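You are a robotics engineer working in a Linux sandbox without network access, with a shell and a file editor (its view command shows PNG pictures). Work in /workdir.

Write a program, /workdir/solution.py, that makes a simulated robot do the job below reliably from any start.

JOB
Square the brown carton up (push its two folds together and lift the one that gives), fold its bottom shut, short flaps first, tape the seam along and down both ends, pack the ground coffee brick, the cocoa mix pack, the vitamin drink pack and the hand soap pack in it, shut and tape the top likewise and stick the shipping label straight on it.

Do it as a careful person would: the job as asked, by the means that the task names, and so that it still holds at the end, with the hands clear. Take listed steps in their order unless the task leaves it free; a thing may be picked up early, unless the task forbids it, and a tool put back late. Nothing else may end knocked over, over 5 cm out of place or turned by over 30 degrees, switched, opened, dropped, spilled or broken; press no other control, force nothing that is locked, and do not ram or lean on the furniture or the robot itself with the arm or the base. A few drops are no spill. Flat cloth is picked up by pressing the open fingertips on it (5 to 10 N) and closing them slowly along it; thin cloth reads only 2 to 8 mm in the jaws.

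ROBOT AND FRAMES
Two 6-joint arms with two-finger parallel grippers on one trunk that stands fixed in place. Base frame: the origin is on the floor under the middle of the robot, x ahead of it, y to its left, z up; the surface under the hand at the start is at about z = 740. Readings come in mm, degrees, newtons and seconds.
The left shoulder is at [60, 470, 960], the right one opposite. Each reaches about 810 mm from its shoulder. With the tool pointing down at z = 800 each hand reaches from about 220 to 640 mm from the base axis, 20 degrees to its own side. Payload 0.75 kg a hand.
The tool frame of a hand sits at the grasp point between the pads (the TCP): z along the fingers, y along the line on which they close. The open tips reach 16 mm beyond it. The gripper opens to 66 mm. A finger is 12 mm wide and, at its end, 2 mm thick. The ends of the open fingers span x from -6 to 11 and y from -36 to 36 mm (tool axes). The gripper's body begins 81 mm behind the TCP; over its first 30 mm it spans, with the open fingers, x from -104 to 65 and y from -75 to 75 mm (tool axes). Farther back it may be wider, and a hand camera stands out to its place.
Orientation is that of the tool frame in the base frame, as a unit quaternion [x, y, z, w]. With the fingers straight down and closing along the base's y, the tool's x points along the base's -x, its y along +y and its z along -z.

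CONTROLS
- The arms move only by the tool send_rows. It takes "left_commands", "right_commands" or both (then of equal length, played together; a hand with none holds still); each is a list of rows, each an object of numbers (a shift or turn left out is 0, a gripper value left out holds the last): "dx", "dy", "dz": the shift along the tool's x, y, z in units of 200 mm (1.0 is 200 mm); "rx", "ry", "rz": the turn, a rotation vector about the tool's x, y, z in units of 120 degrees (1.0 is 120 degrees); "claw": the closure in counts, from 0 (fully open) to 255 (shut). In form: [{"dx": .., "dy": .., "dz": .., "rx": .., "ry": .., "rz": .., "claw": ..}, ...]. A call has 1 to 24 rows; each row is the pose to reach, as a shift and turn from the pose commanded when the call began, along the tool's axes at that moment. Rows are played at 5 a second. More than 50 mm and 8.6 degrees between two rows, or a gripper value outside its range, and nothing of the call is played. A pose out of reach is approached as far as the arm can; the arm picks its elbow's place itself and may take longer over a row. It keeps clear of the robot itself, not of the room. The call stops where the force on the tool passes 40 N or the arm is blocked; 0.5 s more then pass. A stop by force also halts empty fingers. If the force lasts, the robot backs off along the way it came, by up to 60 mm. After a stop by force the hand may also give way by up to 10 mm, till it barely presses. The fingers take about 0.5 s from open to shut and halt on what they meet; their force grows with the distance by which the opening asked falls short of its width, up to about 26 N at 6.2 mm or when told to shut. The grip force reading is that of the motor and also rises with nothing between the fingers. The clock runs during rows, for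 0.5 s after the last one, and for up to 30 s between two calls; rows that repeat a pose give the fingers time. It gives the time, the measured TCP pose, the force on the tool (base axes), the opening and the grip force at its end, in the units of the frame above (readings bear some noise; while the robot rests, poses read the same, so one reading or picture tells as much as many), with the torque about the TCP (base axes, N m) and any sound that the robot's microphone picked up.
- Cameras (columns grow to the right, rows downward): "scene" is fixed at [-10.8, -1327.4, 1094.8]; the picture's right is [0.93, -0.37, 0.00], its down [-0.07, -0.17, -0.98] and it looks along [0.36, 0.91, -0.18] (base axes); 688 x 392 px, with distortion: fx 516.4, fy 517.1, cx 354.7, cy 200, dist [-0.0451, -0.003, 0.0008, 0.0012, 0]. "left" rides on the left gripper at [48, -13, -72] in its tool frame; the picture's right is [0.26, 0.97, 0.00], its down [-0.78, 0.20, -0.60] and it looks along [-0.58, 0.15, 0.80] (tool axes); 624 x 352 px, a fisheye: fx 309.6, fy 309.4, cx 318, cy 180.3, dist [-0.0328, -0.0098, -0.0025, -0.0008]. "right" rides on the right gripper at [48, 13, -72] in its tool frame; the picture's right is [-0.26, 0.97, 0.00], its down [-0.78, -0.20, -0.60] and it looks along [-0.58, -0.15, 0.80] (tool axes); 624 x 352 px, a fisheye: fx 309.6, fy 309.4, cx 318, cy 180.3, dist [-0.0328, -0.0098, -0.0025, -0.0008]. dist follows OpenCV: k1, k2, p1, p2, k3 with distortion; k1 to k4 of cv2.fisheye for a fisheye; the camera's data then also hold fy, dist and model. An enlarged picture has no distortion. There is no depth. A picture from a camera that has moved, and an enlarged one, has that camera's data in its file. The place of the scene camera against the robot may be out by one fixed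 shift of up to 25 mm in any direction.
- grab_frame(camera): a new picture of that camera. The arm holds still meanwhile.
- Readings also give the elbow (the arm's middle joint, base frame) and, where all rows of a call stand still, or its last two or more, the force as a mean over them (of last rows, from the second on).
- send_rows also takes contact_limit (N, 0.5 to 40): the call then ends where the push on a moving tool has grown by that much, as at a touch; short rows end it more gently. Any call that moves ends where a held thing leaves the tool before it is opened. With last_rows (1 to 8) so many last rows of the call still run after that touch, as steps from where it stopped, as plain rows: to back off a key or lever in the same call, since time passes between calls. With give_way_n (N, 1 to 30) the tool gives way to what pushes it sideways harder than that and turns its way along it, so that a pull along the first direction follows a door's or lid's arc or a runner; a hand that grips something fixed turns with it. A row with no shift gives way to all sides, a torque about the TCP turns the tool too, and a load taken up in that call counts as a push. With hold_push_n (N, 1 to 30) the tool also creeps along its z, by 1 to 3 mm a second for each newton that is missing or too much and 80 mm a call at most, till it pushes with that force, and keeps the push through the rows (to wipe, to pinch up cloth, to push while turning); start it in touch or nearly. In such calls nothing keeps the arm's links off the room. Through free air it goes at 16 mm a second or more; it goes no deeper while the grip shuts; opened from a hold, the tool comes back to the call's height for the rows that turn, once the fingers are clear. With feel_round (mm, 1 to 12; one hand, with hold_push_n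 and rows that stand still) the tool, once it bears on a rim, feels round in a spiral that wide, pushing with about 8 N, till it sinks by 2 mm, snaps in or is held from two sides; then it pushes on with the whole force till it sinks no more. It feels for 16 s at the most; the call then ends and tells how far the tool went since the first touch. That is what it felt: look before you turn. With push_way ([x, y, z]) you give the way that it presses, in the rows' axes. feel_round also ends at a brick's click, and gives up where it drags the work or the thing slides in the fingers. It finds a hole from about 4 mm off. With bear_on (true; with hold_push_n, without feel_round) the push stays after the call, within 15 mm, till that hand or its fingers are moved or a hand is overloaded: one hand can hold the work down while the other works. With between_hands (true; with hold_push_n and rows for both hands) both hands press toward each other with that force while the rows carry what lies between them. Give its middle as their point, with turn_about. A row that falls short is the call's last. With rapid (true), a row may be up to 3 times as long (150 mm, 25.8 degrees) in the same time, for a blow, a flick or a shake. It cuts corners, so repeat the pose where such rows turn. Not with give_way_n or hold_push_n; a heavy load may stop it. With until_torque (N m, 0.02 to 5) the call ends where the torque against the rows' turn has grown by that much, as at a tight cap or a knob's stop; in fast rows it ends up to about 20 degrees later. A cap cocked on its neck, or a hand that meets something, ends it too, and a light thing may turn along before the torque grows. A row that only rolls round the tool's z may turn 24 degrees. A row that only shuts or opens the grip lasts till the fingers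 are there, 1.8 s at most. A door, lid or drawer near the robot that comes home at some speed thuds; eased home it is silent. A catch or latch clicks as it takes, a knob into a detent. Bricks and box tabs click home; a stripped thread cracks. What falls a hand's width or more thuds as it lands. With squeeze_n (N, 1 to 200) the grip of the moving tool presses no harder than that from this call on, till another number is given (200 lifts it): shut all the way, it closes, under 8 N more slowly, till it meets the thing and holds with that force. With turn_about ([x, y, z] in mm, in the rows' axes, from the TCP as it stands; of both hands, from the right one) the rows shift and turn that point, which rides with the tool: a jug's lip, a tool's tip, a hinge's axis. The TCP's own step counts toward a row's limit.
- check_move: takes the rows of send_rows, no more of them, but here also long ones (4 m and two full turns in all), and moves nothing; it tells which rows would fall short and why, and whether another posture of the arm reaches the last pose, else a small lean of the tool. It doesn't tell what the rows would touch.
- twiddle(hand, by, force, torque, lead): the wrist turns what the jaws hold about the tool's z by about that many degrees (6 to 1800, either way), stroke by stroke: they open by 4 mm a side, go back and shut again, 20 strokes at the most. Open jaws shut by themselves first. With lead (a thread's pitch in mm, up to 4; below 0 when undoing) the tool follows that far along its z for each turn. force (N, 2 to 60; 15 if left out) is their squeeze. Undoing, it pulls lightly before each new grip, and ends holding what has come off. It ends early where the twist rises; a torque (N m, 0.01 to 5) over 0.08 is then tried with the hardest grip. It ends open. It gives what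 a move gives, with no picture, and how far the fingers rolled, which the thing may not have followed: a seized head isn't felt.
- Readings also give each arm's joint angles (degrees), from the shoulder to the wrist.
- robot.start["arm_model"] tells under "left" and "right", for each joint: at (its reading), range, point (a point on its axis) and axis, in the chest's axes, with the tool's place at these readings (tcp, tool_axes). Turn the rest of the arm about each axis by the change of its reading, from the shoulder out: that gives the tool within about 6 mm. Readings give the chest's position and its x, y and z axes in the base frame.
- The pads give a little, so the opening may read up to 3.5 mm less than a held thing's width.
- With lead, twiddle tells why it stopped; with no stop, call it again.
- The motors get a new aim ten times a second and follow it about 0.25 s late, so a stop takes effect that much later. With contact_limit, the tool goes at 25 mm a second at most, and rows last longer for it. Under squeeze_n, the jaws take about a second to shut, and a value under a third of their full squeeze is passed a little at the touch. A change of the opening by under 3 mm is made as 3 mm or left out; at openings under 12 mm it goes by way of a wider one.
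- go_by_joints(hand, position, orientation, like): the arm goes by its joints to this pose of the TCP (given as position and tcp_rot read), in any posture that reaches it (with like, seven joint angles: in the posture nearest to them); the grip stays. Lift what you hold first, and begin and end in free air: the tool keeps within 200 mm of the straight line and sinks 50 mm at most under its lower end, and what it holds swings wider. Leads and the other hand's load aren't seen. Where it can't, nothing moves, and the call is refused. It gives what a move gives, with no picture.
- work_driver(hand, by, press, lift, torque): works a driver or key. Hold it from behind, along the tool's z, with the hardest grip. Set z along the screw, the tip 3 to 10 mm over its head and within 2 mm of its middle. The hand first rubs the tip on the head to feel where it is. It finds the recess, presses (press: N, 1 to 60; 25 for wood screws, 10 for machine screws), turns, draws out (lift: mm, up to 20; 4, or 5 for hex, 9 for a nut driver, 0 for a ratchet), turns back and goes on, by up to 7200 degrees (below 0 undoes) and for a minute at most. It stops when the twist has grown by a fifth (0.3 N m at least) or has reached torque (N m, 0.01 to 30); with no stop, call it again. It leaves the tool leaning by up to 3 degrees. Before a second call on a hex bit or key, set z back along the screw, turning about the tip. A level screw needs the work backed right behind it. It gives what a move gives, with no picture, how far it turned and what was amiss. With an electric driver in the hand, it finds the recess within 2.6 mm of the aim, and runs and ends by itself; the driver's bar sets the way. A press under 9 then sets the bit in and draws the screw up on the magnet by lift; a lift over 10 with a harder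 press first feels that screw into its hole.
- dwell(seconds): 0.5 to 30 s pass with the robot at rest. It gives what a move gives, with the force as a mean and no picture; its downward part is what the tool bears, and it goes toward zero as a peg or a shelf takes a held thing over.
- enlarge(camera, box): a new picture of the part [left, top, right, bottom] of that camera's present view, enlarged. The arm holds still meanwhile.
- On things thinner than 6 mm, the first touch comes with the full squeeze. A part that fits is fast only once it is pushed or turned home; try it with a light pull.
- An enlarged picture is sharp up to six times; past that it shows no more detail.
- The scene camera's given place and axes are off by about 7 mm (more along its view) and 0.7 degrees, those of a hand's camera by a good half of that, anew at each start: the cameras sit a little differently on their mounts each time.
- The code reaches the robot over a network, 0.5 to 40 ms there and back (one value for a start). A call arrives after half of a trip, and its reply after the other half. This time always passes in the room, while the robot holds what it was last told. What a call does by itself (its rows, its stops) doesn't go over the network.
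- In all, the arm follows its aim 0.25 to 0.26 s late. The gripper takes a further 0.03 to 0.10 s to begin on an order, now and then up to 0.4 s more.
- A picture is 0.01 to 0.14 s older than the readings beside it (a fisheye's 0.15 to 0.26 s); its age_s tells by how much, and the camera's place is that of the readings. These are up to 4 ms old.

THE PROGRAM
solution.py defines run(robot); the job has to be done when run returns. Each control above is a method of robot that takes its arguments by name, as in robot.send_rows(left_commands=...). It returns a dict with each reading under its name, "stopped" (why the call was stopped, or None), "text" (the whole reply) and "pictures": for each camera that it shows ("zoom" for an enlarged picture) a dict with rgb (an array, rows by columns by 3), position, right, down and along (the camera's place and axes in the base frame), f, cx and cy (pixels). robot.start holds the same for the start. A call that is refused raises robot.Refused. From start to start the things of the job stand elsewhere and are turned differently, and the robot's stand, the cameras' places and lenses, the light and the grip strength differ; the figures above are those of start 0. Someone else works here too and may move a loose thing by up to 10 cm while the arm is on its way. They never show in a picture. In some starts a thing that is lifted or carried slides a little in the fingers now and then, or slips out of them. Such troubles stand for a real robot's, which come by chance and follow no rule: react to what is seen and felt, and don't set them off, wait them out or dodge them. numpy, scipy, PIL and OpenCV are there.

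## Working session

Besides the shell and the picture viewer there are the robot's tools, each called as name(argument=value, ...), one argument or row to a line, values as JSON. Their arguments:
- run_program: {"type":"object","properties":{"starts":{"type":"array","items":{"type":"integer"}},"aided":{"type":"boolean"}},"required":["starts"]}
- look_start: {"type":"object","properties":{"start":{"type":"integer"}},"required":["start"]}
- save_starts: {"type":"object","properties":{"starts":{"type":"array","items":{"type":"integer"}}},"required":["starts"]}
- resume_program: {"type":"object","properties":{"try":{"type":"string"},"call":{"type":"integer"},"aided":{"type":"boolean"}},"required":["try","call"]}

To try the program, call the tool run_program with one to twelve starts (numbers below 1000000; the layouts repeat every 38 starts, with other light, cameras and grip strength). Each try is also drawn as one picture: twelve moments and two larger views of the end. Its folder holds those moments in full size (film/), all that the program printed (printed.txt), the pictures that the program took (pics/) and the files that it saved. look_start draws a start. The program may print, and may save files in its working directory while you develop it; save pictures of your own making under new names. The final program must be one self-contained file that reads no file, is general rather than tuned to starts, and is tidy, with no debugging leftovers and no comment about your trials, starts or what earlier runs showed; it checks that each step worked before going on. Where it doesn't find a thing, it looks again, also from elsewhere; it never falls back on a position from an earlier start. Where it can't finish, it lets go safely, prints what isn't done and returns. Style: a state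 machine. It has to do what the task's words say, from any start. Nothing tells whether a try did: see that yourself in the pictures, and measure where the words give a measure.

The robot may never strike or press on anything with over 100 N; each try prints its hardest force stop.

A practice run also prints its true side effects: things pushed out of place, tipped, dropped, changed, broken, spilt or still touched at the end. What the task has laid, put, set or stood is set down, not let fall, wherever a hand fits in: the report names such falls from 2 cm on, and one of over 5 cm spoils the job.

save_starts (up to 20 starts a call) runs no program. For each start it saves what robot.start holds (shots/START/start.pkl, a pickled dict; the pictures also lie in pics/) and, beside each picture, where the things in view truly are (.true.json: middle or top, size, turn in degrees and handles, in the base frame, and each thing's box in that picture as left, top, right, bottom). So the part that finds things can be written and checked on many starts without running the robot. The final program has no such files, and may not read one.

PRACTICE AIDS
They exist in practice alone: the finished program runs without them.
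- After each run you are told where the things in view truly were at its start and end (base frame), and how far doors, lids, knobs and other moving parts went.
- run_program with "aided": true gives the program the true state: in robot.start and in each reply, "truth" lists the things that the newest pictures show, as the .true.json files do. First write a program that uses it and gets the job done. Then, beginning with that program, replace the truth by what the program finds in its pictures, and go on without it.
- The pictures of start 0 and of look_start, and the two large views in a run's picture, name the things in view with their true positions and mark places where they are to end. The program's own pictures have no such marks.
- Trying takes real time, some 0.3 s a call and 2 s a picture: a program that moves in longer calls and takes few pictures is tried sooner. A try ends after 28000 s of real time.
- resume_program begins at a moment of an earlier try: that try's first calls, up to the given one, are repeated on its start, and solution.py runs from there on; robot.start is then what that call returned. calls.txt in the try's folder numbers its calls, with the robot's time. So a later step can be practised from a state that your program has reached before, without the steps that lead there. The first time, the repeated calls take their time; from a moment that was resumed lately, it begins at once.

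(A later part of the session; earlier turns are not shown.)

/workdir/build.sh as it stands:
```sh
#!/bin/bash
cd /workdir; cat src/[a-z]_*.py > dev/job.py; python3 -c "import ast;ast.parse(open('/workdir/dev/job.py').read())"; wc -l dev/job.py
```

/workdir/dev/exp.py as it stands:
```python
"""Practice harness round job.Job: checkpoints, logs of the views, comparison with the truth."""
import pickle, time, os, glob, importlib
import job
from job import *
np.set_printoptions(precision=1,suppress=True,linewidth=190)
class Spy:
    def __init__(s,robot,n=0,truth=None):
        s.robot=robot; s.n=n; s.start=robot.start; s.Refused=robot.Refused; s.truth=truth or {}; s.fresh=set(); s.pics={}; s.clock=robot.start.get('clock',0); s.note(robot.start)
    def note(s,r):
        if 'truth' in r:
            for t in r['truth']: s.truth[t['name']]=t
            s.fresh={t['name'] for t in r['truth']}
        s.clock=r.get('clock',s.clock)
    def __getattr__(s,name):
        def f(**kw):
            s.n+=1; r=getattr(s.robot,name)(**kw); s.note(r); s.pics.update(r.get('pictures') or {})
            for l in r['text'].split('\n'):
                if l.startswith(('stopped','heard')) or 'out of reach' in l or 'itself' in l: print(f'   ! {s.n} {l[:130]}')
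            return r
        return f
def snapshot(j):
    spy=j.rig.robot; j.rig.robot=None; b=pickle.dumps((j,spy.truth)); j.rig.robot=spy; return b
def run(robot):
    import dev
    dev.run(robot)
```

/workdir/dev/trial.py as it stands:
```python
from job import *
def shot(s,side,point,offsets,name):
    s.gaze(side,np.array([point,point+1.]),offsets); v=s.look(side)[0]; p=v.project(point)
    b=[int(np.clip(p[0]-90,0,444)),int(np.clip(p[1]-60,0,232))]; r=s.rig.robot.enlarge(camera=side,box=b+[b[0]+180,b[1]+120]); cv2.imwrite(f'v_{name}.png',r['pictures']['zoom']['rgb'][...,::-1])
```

```bash
cd /workdir && cat src/i_job.py && cat dev/cfg.py && cat dev/dev.py
```

```text
# ---------------------------------------------------------------------------------------------
# The state machine
# ---------------------------------------------------------------------------------------------

class State(Enum):
    LOOK_ROUND = auto()
    MAKE_ROOM = auto()
    SLIDE_CARTON = auto()
    SQUARE_UP = auto()
    STAND_UP = auto()
    SET_RIGHT = auto()
    FOLD_SHORT_FLAPS = auto()
    FOLD_LONG_FLAPS = auto()
    FETCH_GUN = auto()
    TAPE_SEAM = auto()
    PUT_GUN_BACK = auto()
    CHECK_TAPE = auto()
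    TURN_OVER = auto()
    DONE = auto()


class Job(Worker):
    """Each state has a method of its name, which returns the next state."""

    def __init__(self, robot):
        super().__init__(robot)
        self.state, self.visits = State.LOOK_ROUND, Counter()

    def run(self):
        while self.state is not State.DONE:
            self.visits[self.state] += 1
            self.state = self.step()

    def step(self):
        return getattr(self, self.state.name.lower())()

    def look_round(self):
        for side in SIDES:
            self.rig.wake(side)
        self.survey()
        self.choose_spots()
        self.rest(RIGHT)
        return State.MAKE_ROOM

    def make_room(self):
        zones = self.work_zones()
        waiting = [pack for pack in self.packs if clearance(skin(pack.boxes(), 15), zones) < -6]
        if not waiting:
            self.rest(LEFT)
            return State.SLIDE_CARTON
        move = self.next_to_park(waiting)
        if move is None:
            self.nudge(waiting[0])
            self.locate(waiting[0], LEFT)
        elif self.take(*move[:2]):
            self.set_down(move[0], move[0].frame(move[2]))
        else:
            self.locate(move[0], LEFT)
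        return State.MAKE_ROOM

    def slide_carton(self):
        carton = self.carton
        self.locate(carton, RIGHT)
        stages = self.slide_plan()
        middle = carton.middle()
        if len(stages) == 2 and norm(stages[1].values[:2] - carton.values[:2]) < 15:
            return State.SQUARE_UP
        if len(stages) == 2 or norm(stages[1].middle() - middle) > 35:
            self.drag({RIGHT: drag_ways(RIGHT, [at(stage.frame(), (10, 0, 8)) for stage in stages[:2]])}, 8)
            carton.values = stages[1].values
        else:
            stages = stages[:-1][:6]
            across = rot(Z, -wrap(stages[-1].values[2] - carton.values[2]) / 2) @ Y
            points = {side: at(inv(carton.frame()), (middle + SIGN[side] * 95 * across) * (1, 1, 0) + (TABLE + 8) * Z)
                      for side in SIDES}
            self.drag({side: drag_ways(side, [at(stage.frame(), points[side]) for stage in stages]) for side in SIDES}, 8)
            carton.values = stages[-1].values
            self.rest(LEFT)
        return State.SLIDE_CARTON

    def square_up(self):
        carton = self.carton
        wall = 2 if carton.stance == "flat" else carton.values[Carton.WALL]
        self.meet_folds(wall, (0, -1, 1)[(self.visits[self.state] - 1) % 3])
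        self.push_open(wall)
        self.lean_over()
        self.inspect(RIGHT, [carton.moved(carton.values[:3], "tube", wall) for wall in (55, 28)] +
                     [carton.moved(carton.values[:3], "flat", 2)])
        return State.STAND_UP if carton.values[Carton.WALL] > 68 else State.SQUARE_UP

    def stand_up(self):
        self.quarter_turn()
        return State.SET_RIGHT

    def set_right(self):
        self.inspect(RIGHT)
        self.spread_at(self.closing_spot)
        self.rest(LEFT)
        return State.FOLD_SHORT_FLAPS

    def fold_short_flaps(self):
        self.inspect(RIGHT)
        for flap in (Carton.FAR, Carton.NEAR):
            if self.carton.values[flap] < 50:
                self.fold_short(flap)
                return State.FOLD_SHORT_FLAPS
        return State.FOLD_LONG_FLAPS

    def fold_long_flaps(self):
        self.rest(RIGHT)
        self.hold_shorts()
        self.fold_long(RIGHT)
        self.withdraw([LEFT], 90, 15)
        self.fold_long(LEFT)
        self.span_seam()
        return State.FETCH_GUN

    def fetch_gun(self):
        self.inspect(RIGHT)
        self.locate(self.gun, RIGHT)
        return State.TAPE_SEAM if self.take(self.gun, GUN_GRIP) else State.FETCH_GUN

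    def tape_seam(self):
        self.tape_far_end()
        self.tape_near_end()
        return State.PUT_GUN_BACK

    def put_gun_back(self):
        self.rest(LEFT)
        self.rig[RIGHT].held.values[:] = 0
        self.set_down(self.gun, self.gun.frame())
        return State.CHECK_TAPE

    def check_tape(self):
        self.inspect(RIGHT)
        self.tape_shares()
        return State.TURN_OVER

    def turn_over(self):
        self.half_turn()
        self.rest(LEFT)
        self.inspect(RIGHT)
        return State.DONE
STOP=(); TRACE=('TAPE_SEAM','TURN_OVER'); PICS=None; HELP=True
from exp import *
import cfg
def true_place(T,t):
    if isinstance(t,Pack): a=T[t.name]; return vec(*a['centre'][:2],a['yaw'])
    if isinstance(t,Carton): a=T['brown carton']; return vec(*a['centre'][:2],a['yaw'])
    if isinstance(t,Feeder): a=T['shipping label']; return vec(*a['centre'][:2],a['yaw']+90)
    a=T['red tape gun']; return vec(*at(flat_pose(*a['centre'][:2],a['yaw']),[142,-51,0])[:2],a['yaw'])
def i_(v): return str(np.round(v).astype(int).tolist()).replace(' ','')
class DevRig(Rig):
    def send(s,steps,options):
        try: Rig.send(s,steps,options)
        finally: DevRig.job.trace(steps)
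class Dev(Job):
    def say(s,*a): print(f'  {s.rig.robot.n}',*a,flush=True)
    def look(s,*sides):
        spy=s.rig.robot; V=Job.look(s,*sides)
        meta=[dict(side=v.arm.side,png=cv2.imencode('.png',spy.pics[v.arm.side]['rgb'])[1],f=v.focus[0],fy=v.focus[1],cx=v.middle[0],cy=v.middle[1],dist=v.distortion[-2::-1]) for i,v in enumerate(V)]
        os.makedirs('looks',exist_ok=True); pickle.dump((snapshot(s),meta),open(f'looks/{spy.n:04d}.pkl','wb')); return V
    def measure(s,thing,views,*a,**k):
        v0=thing.values.copy(); ok=Job.measure(s,thing,views,*a,**k); T=s.rig.robot.truth; e=''
        try:
            if isinstance(thing,Held): e='err'+i_(at(thing.frame(),at(inv(thing.thing.frame()),thing.thing.middle()))-T[thing.name.replace('tape gun','red tape gun')]['centre'])
            elif isinstance(thing,Carton) and s.carton.stance!='flat': return ok
            else: d=thing.values[:3]-true_place(T,thing); d[2]=wrap(d[2],180); e='err'+i_(d)
        except KeyError: pass
        s.say('see',thing.name[:6],('' if ok>FITS else 'BAD ')+'%d/%d'%s.support,i_(thing.values),'by',i_(thing.values-v0),e); return ok
    def true_carton(s):
        T=s.rig.robot.truth; a=T.get('brown carton')
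        if not a: return ''
        o=f"T{i_(a['centre'])} yaw {a['yaw']:.0f} tilt {a['tilt']:.0f} "
        o+=' '.join(f"{n.split()[2][0]}{n.split()[3][0].upper()}{v['now']:.0f}" for n,v in sorted(T.items()) if 'now' in v and n.startswith('brown') and abs(v['now'])>.9 and ('wall' not in n or 'left' in n))
        return o
    def trace(s,steps):
        spy=s.rig.robot
        if s.state.name not in cfg.TRACE: return
        if cfg.PICS:
            r=spy.enlarge(camera='scene',box=cfg.PICS); cv2.imwrite(f'v_{spy.n:04d}.png',r['pictures']['zoom']['rgb'][...,::-1])
        F=inv(s.carton.frame() if s.carton.lies() else s.carton.mouth()); o=''
        for k in steps: a=s.rig[k]; o+=f"{k[0]}{i_(at(F@a.tool(),END))} lag{i_(F[:3,:3]@a.lag())} F{i_(F[:3,:3]@a.force)} w{a.width:.0f} "
        h=s.rig[RIGHT].held
        if h and h.name=='tape gun' and RIGHT in steps:
            t=spy.truth['red tape gun']; G=h.frame(); c=at(G,[-142,51,0]); e=unit(vec(*t['centre'])-t['handles'][0]); a=unit(c-at(G,[-235,34,0]))
            R=turn_matrix(np.degrees(np.cross(a,e))); tr=vec(*t['centre'])+R@(G[:3,3]-c)
            s.say('roller',i_(at(F,G[:3,3])),'true',i_(at(F,tr)),'turn',i_(G[:3,:3].T@turn_vector(R)),o[o.index('lag'):],s.true_carton()[:22]); return
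        s.say(o,s.true_carton())
    def step(s):
        DevRig.job=s; s.rig.__class__=DevRig
        spy=s.rig.robot; os.makedirs('ck',exist_ok=True); open(f'ck/{spy.n:04d}_{s.state.name}_t{spy.clock:.0f}.pkl','wb').write(snapshot(s))
        print(f'{spy.n} t={spy.clock:.0f} {s.state.name}',flush=True)
        if s.state.name in cfg.STOP and spy.n!=s.first: raise SystemError('stop')
        return Job.step(s)
    def true_values(s):
        T=s.rig.robot.truth; a=T['brown carton']; c=s.carton; th=T['brown carton left wall']['now']
        if c.lies(): return np.r_[a['centre'][:2],a['yaw'],th,0,0,0,0]
        end='top' if c.stance=='upright' else 'bottom'; yaw=wrap(a['yaw'],180); th=180-th if end=='top' else th; sn,cs=sincos(th)
        mid=vec(*a['centre'])-rot(Z,yaw)@vec(75*cs,75*sn+1.8,0); names=('right','left','front','back') if end=='top' else ('left','right','front','back')
        return np.r_[mid[:2],yaw,th,[T.get(f'brown carton {n} {end} flap',{'now':np.nan})['now'] for n in names]]
    def inspect(s,side,guesses=()):
        try: Job.inspect(s,side,guesses)
        except Trouble as e:
            if not cfg.HELP: raise
            s.say('NOT SEEN',e)
        t=s.true_values(); s.say('inspected',i_(s.carton.values),'err',i_(np.nan_to_num(s.carton.values-t)),'tilt',s.rig.robot.truth['brown carton']['tilt'])
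        if cfg.HELP: s.carton.values=np.where(np.isnan(t),s.carton.values,t)
def run(robot):
    if robot.start.get('clock',0)>0:
        def d(f):
            if abs(int(f.split('_t')[-1][:-4])-robot.start['clock'])>4: return 1e9
            j=pickle.load(open(f,'rb'))[0]; return round(sum(norm(j.rig[k].reported[:3,3]-robot.start[k+'_position']) for k in SIDES),1) if 'left_position' in robot.start else 0
        f=min(sorted(glob.glob('/workdir/runs/*/ck/*'),reverse=True),key=d); j,truth=pickle.load(open(f,'rb')); print(d(f),end=' ')
        if d(f)>8: raise Exception('no checkpoint')
        print('from',f); j.rig.robot=Spy(robot,int(f.split('/')[-1][:4]),truth); j.visits.clear()
    else: j=Dev(Spy(robot))
    j.first=j.rig.robot.n
    try: j.run()
    except SystemError: pass
import trial
if hasattr(trial,'patch'): trial.patch(Dev)
```

```bash
cd /workdir && cat src/e_ways.py src/f_job.py src/g_plan.py && cat dev/trial.py && ./build.sh
```

```text
# ---------------------------------------------------------------------------------------------
# The poses of the hands for each piece of work
# ---------------------------------------------------------------------------------------------

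END = vec(0, 0, 16)         # the end of the shut fingers, in the tool's frame
EDGE = vec(8.5, 0, 16)      # its edge on the camera's side


def toward_shoulder(side, point):
    return unit((SHOULDER[side] - point) * (1, 1, 0))


def pack_grip(pack, flip, lean, offset, roll=0):
    """A hand's pose on a pack, in the pack's frame. With a lean above zero the housing hangs low."""
    return pose(R=rot(Z, flip)) @ pose((offset, 0, pack.size[2] - 3), rot(X, roll) @ leant(-X, lean, X))


def top_press(side, point, lean, azimuth=0):
    """The shut fingers press on a level face, leant toward their shoulder with the camera's side down."""
    home = rot(Z, azimuth) @ toward_shoulder(side, point)
    return placed(point, leant(home, lean, home), EDGE)


def drag_ways(side, points):
    return [[top_press(side, point, lean, azimuth) for point in points]
            for lean, azimuth in ((16, 0), (32, 0), (25, 40), (25, -40))]


def fixed_fold_stop(carton, wall, gap=0):
    """The left fingers at the fold that stays on the table; they lean out of the rising wall's way."""
    lean, height = (np.interp(wall, (45, 62, 75, 90), values) for values in ((20, 27, 35, 44), (3, 5, 14, 28)))
    along = -Carton.LENGTH / 2 - gap + np.interp(wall, (62, 90), (0, -4))
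    return carton.frame() @ placed(vec(along, 0, height), leant(-X, lean, X), EDGE)


def rising_fold_push(carton, wall, gap=0):
    """The right fingers in the fold that gives; toward the end they lean over it."""
    s, c = sincos(wall)
    point = vec(Carton.LENGTH / 2 + Carton.WIDTH * c + gap, 0,
                Carton.BOARD + Carton.WIDTH * s - np.interp(wall, (2, 25), (2.3, 3)))
    return carton.frame() @ placed(point, leant(X, np.interp(wall, (35, 62, 75, 90), (19, 3, -12, -22)), -X), EDGE)


def flap_pinch(carton, flap, angle, jaws, point, R):
    """A hand's pose on a flap at an angle, with the jaws set for a flap at another; point and R are in the flap's frame."""
    return pose(at(carton.flap(flap, angle), point), carton.flap(flap, jaws)[:3, :3] @ R)


def long_flap_pinch(carton, side, angle=None):
    """The hand pinches its long flap. It leans outward, to leave room for the other hand."""
    flap = Carton.LONG_FLAP[side]
    angle = carton.values[flap] if angle is None else angle
    return flap_pinch(carton, flap, angle, min(angle, -14), 58 * Z, leant(X, 20, X) if side == LEFT else leant(X, 5, -X))


def short_flap_pinch(carton, flap, angle):
    left = X if flap == Carton.FAR else -X
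    return flap_pinch(carton, flap, angle, max(angle, 8), 18 * left + 67 * Z, leant(-left, 16, -left))


def short_flap_press(carton, flap, angle, lean, opening):
    """The outer finger's pad lies on a short flap."""
    left = X if flap == Carton.FAR else -X
    fingertip = END + opening / 2 * Y * (-1 if flap == Carton.FAR else 1)
    place = at(carton.flap(flap, angle), 16 * left + 52 * Z)
    return placed(place, carton.flap(flap, lean)[:3, :3] @ leant(-left, 16, -left), fingertip)


def short_flaps_hold(carton):
    """The open left hand comes down on both short flaps: a fingertip on the far one, a finger's back on the near."""
    R = rot(X, -15) @ leant(-X, 30, -Y)
    fingertip = END + 34 * Y * np.sign(R[0, 1])
    return [carton.mouth() @ placed(vec(a, 36, z), R, fingertip) for a, z in ((58, 110), (58, 45), (54, 15), (47, -2))]


def long_flap_push(carton, side, angle):
    """The shut fingers push a long flap from outside."""
    R, along = (rot(Y, -15) @ leant(Y, 40, -Y), 45) if side == LEFT else (leant(-Y, 45, Y), 35)
    return placed(at(carton.flap(Carton.LONG_FLAP[side], angle), (along, -5, 58)), carton.mouth()[:3, :3] @ R, END)


def seam_span(carton, height):
    """The open left hand has a fingertip on each long flap."""
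    return carton.mouth() @ placed(vec(-62, 0, height), rot(Z, -20) @ leant(-X, 38, -X), END)


def side_hold(carton, height):
    """The left hand presses on its long flap, out of the tape gun's way."""
    return carton.mouth() @ placed(vec(20, 52, height), leant(Y, 40, -Y), END)


GUN_GRIP = pose((-182, 34, -10), leant(-X, 30, X))
TAPE_WAY = ((150, 40, 85), (145, -48, 85), (120, 30, 85), (0, 13, 77), (-130, 13, 66), (-125, -50, 36))


def gun_at(carton, along, height, tilt):
    """The gun's pose with its roller on the seam's line and its handle raised by tilt from the near side."""
    return carton.mouth() @ pose((along, 0, height), rot(Y, tilt) @ rot(X, 90))


def half_turn_way(carton, side, sense):
    """An open hand's fingertips come to a long wall, lift the carton, roll it over, set it down and leave."""
    outward = SIGN[side] * Y

    def clamp(height, roll, pitch, gap=0):
        tip = outward * (Carton.WIDTH / 2 + Carton.BOARD + gap + 8.5 * abs(sincos(pitch)[0]))
        return carton.frame() @ pose(height * Z, rot(Y, sense * roll)) @ placed(tip, leant(outward, 90 - pitch, Z), TIP)

    return [clamp(95, 0, 35, 25), clamp(95, 0, 35), clamp(150, 0, 35), clamp(215, 0, 0)] + \
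        [clamp(215, roll, 0) for roll in range(30, 181, 30)] + \
        [clamp(130, 180, -25), clamp(81, 180, -25), clamp(90, 180, -25, 35)]


# ---------------------------------------------------------------------------------------------
# What the robot knows of its workplace, and how it looks about
# ---------------------------------------------------------------------------------------------

# Joint angles (left, right) from which the hands' cameras look over the table, with well varied wrists.
SURVEY = (((14, 10, 110, 46, 37, 152), (49, 36, 64, 8, 73, 136)),
          ((52, 35, 67, -8, 71, 103), (-11, 9, 111, 36, 55, 132)),
          ((43, 41, 59, 29, 96, -8), (-38, 27, 99, 50, 107, 11)),
          ((2, -16, 147, 71, 57, -27), (42, 7, 109, 37, 50, 17)),
          ((74, 34, 81, -67, 93, -102), (47, 19, 104, -58, 92, -82)),
          ((65, 17, 97, -53, 23, -106), (37, -33, 160, -86, 37, -17)),
          ((17, 37, 65, 64, 102, 57), (36, 30, 73, 37, 82, 0)),
          ((15, 5, 85, 0, 85, 15), (-8, 0, 85, 0, 80, -8)))
FITS = 0.45     # the share of a silhouette that has to lie on edges
REST = vec(12, 0, 88, 0, 88, 12)
FURNITURE = [box(np.eye(4), (-400, 1500), (-1500, 1500), (TABLE - 200, TABLE)),     # the table
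             box(np.eye(4), (-400, 182), (-700, 700), (775, 835))]                  # the robot's own platform


class Workplace:
    """The things on the table, and the means to get about between them and to measure them."""

    def __init__(self, robot):
        self.rig = Rig(robot)
        self.carton, self.gun, self.feeder = Carton(), Gun(), Feeder()
        self.packs = [Pack("ground coffee brick", "yellow", (100, 52, 40)), Pack("cocoa mix pack", "purple", (95, 52, 36)),
                      Pack("vitamin drink pack", "orange", (85, 45, 30)), Pack("hand soap pack", "green", (70, 45, 30))]
        self.near_edge = self.left_edge = None
        self.leaflet, self.seen = [], set()

    def things(self):
        return [self.carton, self.gun, self.feeder] + self.packs

    def obstacles(self, *ignored):
        carried = [arm.held.name for arm in self.rig.arms.values() if arm.held]
        return FURNITURE + self.leaflet + [b for thing in self.things() for b in thing.boxes()
                                           if thing in self.seen and thing not in ignored and thing.name not in carried]

    def approach(self, side, ways, opening=None, step=36):
        """Travels to the beginning of the handiest of some ways, and returns that way."""
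        options = [(*found, way) for way in ways if (found := self.rig[side].posture_for(way))]
        trouble = Trouble(f"the {side} arm cannot reach {ways[0][-1][:3, 3].round() if ways else 'its work'}")
        for _, q, way in sorted(options, key=lambda option: option[0])[:4]:
            try:
                self.rig.travel(side, q, self.obstacles(), opening, step)
                return way
            except Stopped:
                raise
            except Trouble as failure:
                trouble = failure
        raise trouble

    def rest(self, *sides):
        for side in sides:
            self.rig.travel(side, REST, self.obstacles())

    def gaze(self, side, points, offsets):
        """Brings a hand's camera to one of the offsets from some points, with as many of them in view as can be."""
        arm, mount = self.rig[side], nominal_mount(side)
        body, obstacles = skin(arm.body(OPEN), 40), self.obstacles() + self.rig[other(side)].boxes()
        fingers, options = finger_boxes(inv(mount), OPEN, 4), []
        for offset, roll, tilt in itertools.product(offsets, range(0, 360, 30), (-14, -4)):
            camera = pose(points.mean(0) + offset, aim(-offset, rot(Z, roll) @ X) @ rot(X, tilt))
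            local, M = at(inv(camera), points), camera @ inv(mount)
            shown = (np.abs(np.arctan2(local[:, :2], local[:, 2:])) < (0.9, 0.55)).all(1) & ~hidden(0 * Z, local, fingers)
            if reach(side, M) < 575 and clearance(at(M, body), obstacles, 30) > 25 and arm.posture_for([M]):
                options.append((shown.mean(), M))
        most = max((share for share, _ in options), default=0)
        self.approach(side, [[M] for share, M in options if share > most - 0.1], OPEN)

    def look(self, *sides):
        self.rig.call("dwell", seconds=0.5)
        return [View(self.rig.picture(side), self.rig, side) for side in sides]

    def measure(self, thing, views, radii=(12, 7, 4, 3), **options):
        """Fits a thing to the views. Returns the share of its silhouette that lies on their edges."""
        screens = [b for o in self.things() if o.name != thing.name and o in self.seen for b in o.boxes()]
        on_edges, in_view = fit(views, [thing], radii, screens, **options).get(thing, (0, 0))
        self.support = on_edges, in_view #DEV
        return on_edges / max(in_view, 25)

    def locate(self, thing, side):
        """Looks for a thing that lies on the table: where it was last seen, then from higher up and round about."""
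        last, middle = thing.values.copy(), thing.middle()
        height = 300 if thing is self.carton else 220
        for aside, more in ((0 * X, 0), (0 * X, 110), (110 * Y, 60), (-110 * Y, 60), (-110 * X, 60), (110 * X, 60)):
            target = middle + aside
            home = toward_shoulder(side, target)
            self.gaze(side, thing.landmarks() + aside, [(height + more) * unit(Z + slant * home) for slant in (0.15, 0.5, 0.9)])
            views = self.look(side)
            match = find(thing, views, area_round(target, 340 if thing is self.carton else 260), self.backdrop())
            if abs(wrap(thing.values[2] - last[2])) > 90 and thing.period == 180:
                thing.values = thing.reversed().values
            if match > 0.4 and self.measure(thing, views) > FITS:
                self.seen.add(thing)
                return
            thing.values = last.copy()
        raise Trouble(f"the {thing.name} is not to be seen")

    def inspect(self, side, guesses=()):
        """Measures the opened carton's place and folds. Guesses are other shapes that it may have."""
        carton, last = self.carton, self.carton.values.copy()
        home = toward_shoulder(side, carton.mouth()[:3, 3])
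        for distance, slant in ((390, 0.7), (420, 0.45), (360, 1.2)):
            self.gaze(side, carton.landmarks(), [distance * unit(Z + slant * rot(Z, aside) @ home) for aside in (0, 25, -25)])
            views, twins = self.look(side), [carton.changed(last)] + [guess.changed(guess.values) for guess in guesses]
            share, twin = max(((self.measure(twin, views, (30, 20, 12, 7, 4, 3), plain=0.15), twin) for twin in twins),
                              key=lambda result: result[0])
            if share > FITS:
                carton.values, carton.stance = twin.values, twin.stance
                return
        raise Trouble("the carton is not to be seen as it should be")

    def backdrop(self):
        return self.leaflet + [box(pose((740, 0, TABLE)), (0, 500), span(2000), span(100))]

    def survey(self):
        """Finds everything, and learns the errors of the arms and cameras from how the views agree."""
        rig, carton, views = self.rig, self.carton, []
        for postures in SURVEY:
            rig.swing({side: [vec(*q)] for side, q in zip(SIDES, postures)})
            views += self.look(*SIDES)
        for side in SIDES:
            rig[side].card = card_chroma([view for view in views if view.arm.side == side])
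        if find(carton, views, WHOLE_TABLE) < 0.3:
            raise Trouble("the carton is not to be seen")
        fit(views, [carton], (40, 30, 20, 12, 7, 4), calibrate=True)
        carton.values = max((carton, carton.reversed()), key=lambda twin: slit_darkness(twin, views)).values
        self.near_edge, self.left_edge, self.leaflet = table_limits(views)
        self.seen, taken = {carton}, self.backdrop()
        for thing in self.things()[1:]:
            if find(thing, views, WHOLE_TABLE, taken) > 0.25:
                self.seen.add(thing)
                taken += grown(thing.boxes(), 15)
        self.feeder.values[2] = wrap(self.feeder.values[2], 180)
        fit(views, [thing for thing in self.things() if thing in self.seen - {self.gun}], (12, 8, 5, 3, 3), calibrate=True)
        for thing in self.things():
            side = RIGHT if thing is self.gun else LEFT
            if thing not in self.seen:
                thing.values[:2] = SHOULDER[side][:2] + (400, -200 if side == LEFT else -100)
            if thing not in self.seen or thing is self.gun:
                self.locate(thing, side)


# ---------------------------------------------------------------------------------------------
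# Where on the table each piece of work is done
# ---------------------------------------------------------------------------------------------

def squaring_ways(carton):
    return [(LEFT, fixed_fold_stop(carton, wall)) for wall in (2, 90)] + \
           [(RIGHT, rising_fold_push(carton, wall)) for wall in (2, 60, 100, 135)]


def closing_ways(carton):
    ways = [(side, long_flap_pinch(carton, side, angle)) for side in SIDES for angle in (0, -75)]
    ways += [(RIGHT, short_flap_pinch(carton, flap, 8)) for flap in (Carton.FAR, Carton.NEAR)]
    ways += [(side, long_flap_push(carton, side, 90)) for side in SIDES]
    ways += [(LEFT, short_flaps_hold(carton)[-1]), (LEFT, seam_span(carton, 3)), (LEFT, side_hold(carton, 3))]
    return ways + [(RIGHT, gun_at(carton, *place) @ GUN_GRIP) for place in ((125, 13, 85), (-135, -50, 34))]


def footprint(carton, margin=0):
    """A box round a lying carton's outline or a standing carton's walls."""
    x = (-110, 260) if carton.lies() else span(228)
    y = span(254 if carton.lies() else 158)
    return box(carton.frame(), (x[0] - margin, x[1] + margin), (y[0] - margin, y[1] + margin), (0, 60))


class Planner(Workplace):
    """Chooses the spots for the work, and where the packs wait meanwhile."""

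    def __init__(self, robot):
        super().__init__(robot)
        self.squaring_spot = self.closing_spot = self.packing_spot = None

    def fixtures(self):
        return FURNITURE[1:] + self.leaflet + self.feeder.boxes() + self.gun.boxes()

    def awkwardness(self, ways, shapes, room=30):
        """By how many mm the hands have to stretch, and they or the carton's shapes come too near to what stands fast."""
        fixtures, hand = self.fixtures(), skin(hand_boxes(np.eye(4), SHUT), 60)
        stretch = sum(max(0, reach(side, M) - 545) for side, M in ways)
        cramp = sum(max(0, 20 - clearance(at(M, hand), fixtures, 20)) for _, M in ways)
        return stretch + 2 * cramp + 3 * sum(max(0, room - clearance(skin([shape], 30), fixtures, room)) for shape in shapes)

    def overhang(self, carton, margin):
        return max(0, self.near_edge + margin - skin([footprint(carton)], 500)[:, 0].min())

    def choose_spots(self):
        def best(preferred, xs, ys, yaws, cost):
            return min((vec(*spot) for spot in itertools.product(xs, ys, yaws)),
                       key=lambda spot: cost(spot) + 0.15 * norm((spot - preferred) * (1, 1, 3)))

        def for_squaring(spot):
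            carton = self.carton.moved(spot, "flat")
            leaning = box(carton.frame(), (-190, -110), span(254), (45, 110))
            return self.awkwardness(squaring_ways(carton), [footprint(carton), leaning]) + self.overhang(carton, -50)

        def for_closing(spot):
            tall, low = (self.carton.moved(spot, stance, 90, [0] * 4) for stance in ("upturned", "upright"))
            roller = box(low.frame(), (110, 160), span(60), (30, 100))
            return self.awkwardness(closing_ways(tall) + closing_ways(low), [footprint(low), roller]) / 2 + \
                3 * self.overhang(low, 5)

        self.squaring_spot = best((370, -125, -90), range(320, 410, 15), range(-155, -90, 15), (-100, -90, -80), for_squaring)
        self.closing_spot = best((375, -65, -18), range(330, 410, 15), range(-140, -40, 15), (-32, -25, -18, -11), for_closing)

    def slide_plan(self):
        """The places of the flat carton on its way to the squaring spot; it is turned where there is room for that."""
        carton, goal = self.carton, self.carton.moved(self.squaring_spot)
        yaw, turn = carton.values[2], wrap(goal.values[2] - carton.values[2])
        if abs(turn) < 9:
            return [carton, carton.centred(goal.middle(), yaw)]

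        def plan(middle):
            return [carton] + [carton.centred(middle, yaw + share * turn) for share in np.linspace(0, 1, 2 + int(abs(turn) / 15))]

        def cost(middle):
            presses = [(side, top_press(side, middle + SIGN[side] * 95 * Y, 32)) for side in SIDES]
            return self.awkwardness(presses, [footprint(stage) for stage in plan(middle)[1:]], 25) + \
                0.05 * norm(middle - goal.middle()) + max(0, self.near_edge + 90 - middle[0])

        return plan(min((vec(x, y, TABLE) for x in range(310, 450, 15) for y in range(-275, -150, 15)), key=cost)) + [goal]

    def work_zones(self):
        """Boxes in which no pack may lie."""
        stages = [stage.frame() for stage in self.slide_plan()]
        zones = [footprint(self.carton.moved((*M[:2, 3], yaw_of(M))), 22) for M in dense(stages, 50, 15)[1:]]
        M = flat_pose(*self.squaring_spot)
        zones += [box(M, (-185, -110), span(290), (0, 60)), box(M, (-300, -110), span(110), (0, 60))]
        return zones + [footprint(self.carton.moved(self.closing_spot, "upright"), 75)]

    def gaps(self, pack, spots, *groups):
        """For each group of boxes, how far from them the pack would lie at each spot; last, how far within the table."""
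        outline = skin(pack.boxes(vec(0, 0, 0)), 35)
        outline = outline[outline[:, 2] == outline[:, 2].max()]
        turned = {yaw: outline @ rot(Z, yaw).T for yaw in set(spots[:, 2])}
        points = np.array([turned[yaw] + (x, y, 0) for x, y, yaw in spots])
        edges = np.minimum(points[..., 0].min(1) - self.near_edge, self.left_edge - points[..., 1].max(1))
        return [np.min([distances(points, *b).min(1) for b in boxes], 0) for boxes in groups] + [edges]

    def neighbours(self, pack):
        return [b for thing in self.packs + [self.carton] if thing is not pack for b in thing.boxes()]

    def spot_costs(self, pack, spots):
        """How bad the spots are for a pack that the left hand is to take later."""
        neighbours, fixtures, edges = self.gaps(pack, spots, self.neighbours(pack), self.fixtures())
        stretch = np.linalg.norm(spots[:, :2] - SHOULDER[LEFT][:2], axis=1)
        lacks = np.array([22 - edges, 26 - neighbours, 60 - fixtures, stretch - 520, 260 - stretch])
        return np.where((edges > 2) & (neighbours > 10), (4, 3, 2, 1, 1) @ np.maximum(lacks, 0), math.inf)

    def parking_places(self, pack):
        """Places (x, y, yaw) outside of the work zones, the best first."""
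        spots = np.array(list(itertools.product(np.arange(self.near_edge + 35, 690, 15.0),
                                                np.arange(60, self.left_edge - 30, 15.0), range(0, 180, 30))))
        room = self.gaps(pack, spots, self.work_zones())[0]
        costs = self.spot_costs(pack, spots) - 0.3 * np.minimum(room, 110) + 20 * np.maximum(-room, 0)
        return [spots[i] for i in np.argsort(costs)[:25] if costs[i] < math.inf]

    def pose_cost(self, side, M, opening, *ignored):
        """How awkward it is for a hand to come down to this pose; infinite where it cannot."""
        found = self.rig[side].posture_for([backed(M, 50), M]) if reach(side, M) < 585 else None
        room = found and clearance(at(M, skin(hand_boxes(np.eye(4), opening), 12)), self.obstacles(*ignored)[1:], 25)
        return found[0] + 4 * (25 - room) if found and room > 2 else math.inf

    def grip_cost(self, pack, spot, grip):
        return self.pose_cost(LEFT, pack.frame(spot) @ grip, pack.opening, pack)

    def next_to_park(self, waiting):
        """The pack, grip and place for the handiest move out of the work zones; None if there is none."""
        takes = [(self.grip_cost(pack, pack.values, grip) + abs(lean) + abs(offset), pack, grip)
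                 for pack in waiting for flip in (0, 180) for lean in (0, 18, -18, 30, -35) for offset in (0, 14, -14)
                 for grip in [pack_grip(pack, flip, lean, offset)]]
        places = {}
        for cost, pack, grip in sorted(takes, key=lambda take: take[0])[:12]:
            if cost < math.inf:
                if pack not in places:
                    places[pack] = self.parking_places(pack)
                puts = [(self.grip_cost(pack, spot, grip) + 4 * rank, spot)
                        for rank, place in enumerate(places[pack]) for spot in (place, place + (0, 0, 180))]
                cost, spot = min(puts, key=lambda put: put[0], default=(math.inf, None))
                if cost < math.inf:
                    return pack, grip, spot
        return None

    def nudge_plan(self, pack):
        """The hand and way that slide a pack, by its top, to where the left hand can take it better."""
        steps = np.array([length * rot(Z, angle)[:, 0] for angle in range(0, 360, 20) for length in (45, 80, 115, 150)])
        costs = self.spot_costs(pack, pack.values + steps) + 0.2 * np.linalg.norm(steps, axis=1)
        for share in (0.25, 0.5, 0.75):
            costs[self.gaps(pack, pack.values + share * steps, self.neighbours(pack) + self.fixtures())[0] < 6] = math.inf
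        for i in np.argsort(costs)[:12]:
            point, options = at(pack.frame(), pack.size[2] * Z) - 8 * unit(steps[i]), []
            for side, lean, azimuth in itertools.product(SIDES, (15, 35), (0, -50, 50, -100, 100)):
                M = top_press(side, point, lean, azimuth)
                way = [M, shift(M, steps[i])]
                options.append((sum(self.pose_cost(side, M, SHUT, pack) for M in way), side, way))
            cost, side, way = min(options, key=lambda option: option[0])
            if cost + costs[i] < math.inf:
                return side, way
        raise Trouble(f"no hand can get at the {pack.name}")
from job import *
def shot(s,side,point,offsets,name):
    s.gaze(side,np.array([point,point+1.]),offsets); v=s.look(side)[0]; p=v.project(point)
    b=[int(np.clip(p[0]-90,0,444)),int(np.clip(p[1]-60,0,232))]; r=s.rig.robot.enlarge(camera=side,box=b+[b[0]+180,b[1]+120]); cv2.imwrite(f'v_{name}.png',r['pictures']['zoom']['rgb'][...,::-1])
2070 dev/job.py
```

resume_program(
  try="075_start13",
  call=282,
  aided=true,
)

```text
start 13: the program ran to its end; ended at 644 s after 66 calls; force stops 1, the hardest at 45 N; side effects: wj carton back is still touched; wj carton back bottom is still touched; wj carton front bottom is still touched; picture: runs/081_start13/film.png
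truly, at the start (base frame, mm): brown carton middle [380.0, -203.0, 742.0], turned 23.0 degrees; ground coffee brick middle [338.0, 23.0, 760.0], turned 2.0 degrees; brown carton inside top [398.0, -244.0, 818.0], turned 23.0 degrees; cocoa mix pack middle [322.0, 152.0, 758.0], turned -155.0 degrees; vitamin drink pack middle [494.0, 144.0, 755.0], turned 96.0 degrees; hand soap pack middle [437.0, 304.0, 755.0], turned -178.0 degrees; shipping label middle [603.0, 86.0, 815.0], turned -110.0 degrees; brown carton left wall middle [348.0, -216.0, 748.0], turned to 2.0 degrees (shut 90.0, open 0.0); brown carton left bottom flap middle [381.0, -295.0, 748.0], turned to 0.0 degrees (shut 90.0, open 0.0); brown carton front bottom flap middle [415.0, -285.0, 742.0], turned to 0.0 degrees (shut 90.0, open 0.0); brown carton left top flap middle [315.0, -138.0, 748.0], turned to 0.0 degrees (shut 90.0, open 0.0); brown carton back wall middle [518.0, -144.0, 751.0], turned to 178.0 degrees (shut 90.0, open 0.0); brown carton front top flap middle [346.0, -121.0, 742.0], turned to 0.0 degrees (shut 90.0, open 0.0); brown carton back bottom flap middle [553.0, -226.0, 751.0], turned to 0.0 degrees (shut 90.0, open 0.0); brown carton back top flap middle [484.0, -62.0, 751.0], turned to 0.0 degrees (shut 90.0, open 0.0); brown carton right bottom flap middle [584.0, -209.0, 744.0], turned to -0.0 degrees (shut 90.0, open 0.0)
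truly, at the end (base frame, mm): brown carton middle [440.0, -7.0, 865.0], turned 162.0 degrees; brown carton inside top [417.0, -80.0, 911.0], turned 162.0 degrees; vitamin drink pack middle [494.0, 144.0, 755.0], turned 96.0 degrees; shipping label middle [603.0, 86.0, 815.0], turned -110.0 degrees; brown carton front bottom flap middle [428.0, -43.0, 916.0], turned to 90.2 degrees (shut 90.0, open 0.0); brown carton back bottom flap middle [400.0, -115.0, 917.0], turned to 90.1 degrees (shut 90.0, open 0.0); brown carton back wall middle [389.0, -152.0, 866.0], turned to 92.0 degrees (shut 90.0, open 0.0); brown carton right bottom flap middle [344.0, -58.0, 913.0], turned to 89.9 degrees (shut 90.0, open 0.0); brown carton left bottom flap middle [485.0, -100.0, 913.0], turned to 89.9 degrees (shut 90.0, open 0.0); brown carton right wall middle [308.0, -45.0, 866.0], turned to 88.0 degrees (shut 90.0, open 0.0); brown carton back top flap middle [388.0, -155.0, 778.0], turned to -3.8 degrees (shut 90.0, open 0.0); brown carton left wall middle [521.0, -113.0, 866.0], turned to 88.0 degrees (shut 90.0, open 0.0); brown carton right top flap middle [308.0, -46.0, 781.0], turned to 0.0 degrees (shut 90.0, open 0.0); brown carton left top flap middle [520.0, -114.0, 781.0], turned to 0.2 degrees (shut 90.0, open 0.0); label feeder middle [628.0, 77.0, 777.0], turned -110.0 degrees; red tape gun middle [536.0, -481.0, 769.0], turned 11.0 degrees
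truly, parts that move: brown carton left wall turns from 90 (shut) to 0 (open) degrees: 2 at the start, 2 to 88.1 on the way, 88 at the end; brown carton left bottom flap turns from 90 (shut) to 0 (open) degrees: 0 at the start, 0 to 90 on the way, 89.9 at the end; brown carton front bottom flap turns from 90 (shut) to 0 (open) degrees: 0 at the start, 0 to 90.3 on the way, 90.2 at the end; brown carton left top flap turns from 90 (shut) to 0 (open) degrees: 0 at the start, 0 to 0.2 on the way, 0.2 at the end; brown carton back wall turns from 90 (shut) to 0 (open) degrees: 178 at the start, 91.9 to 178 on the way, 92 at the end; brown carton front top flap turns from 90 (shut) to 0 (open) degrees: 0 at the start, 0 to 0 on the way, 0 at the end; brown carton back bottom flap turns from 90 (shut) to 0 (open) degrees: 0 at the start, 0 to 90.3 on the way, 90.1 at the end; brown carton back top flap turns from 90 (shut) to 0 (open) degrees: 0 at the start, -3.8 to 5.3 on the way, -3.8 at the end
```

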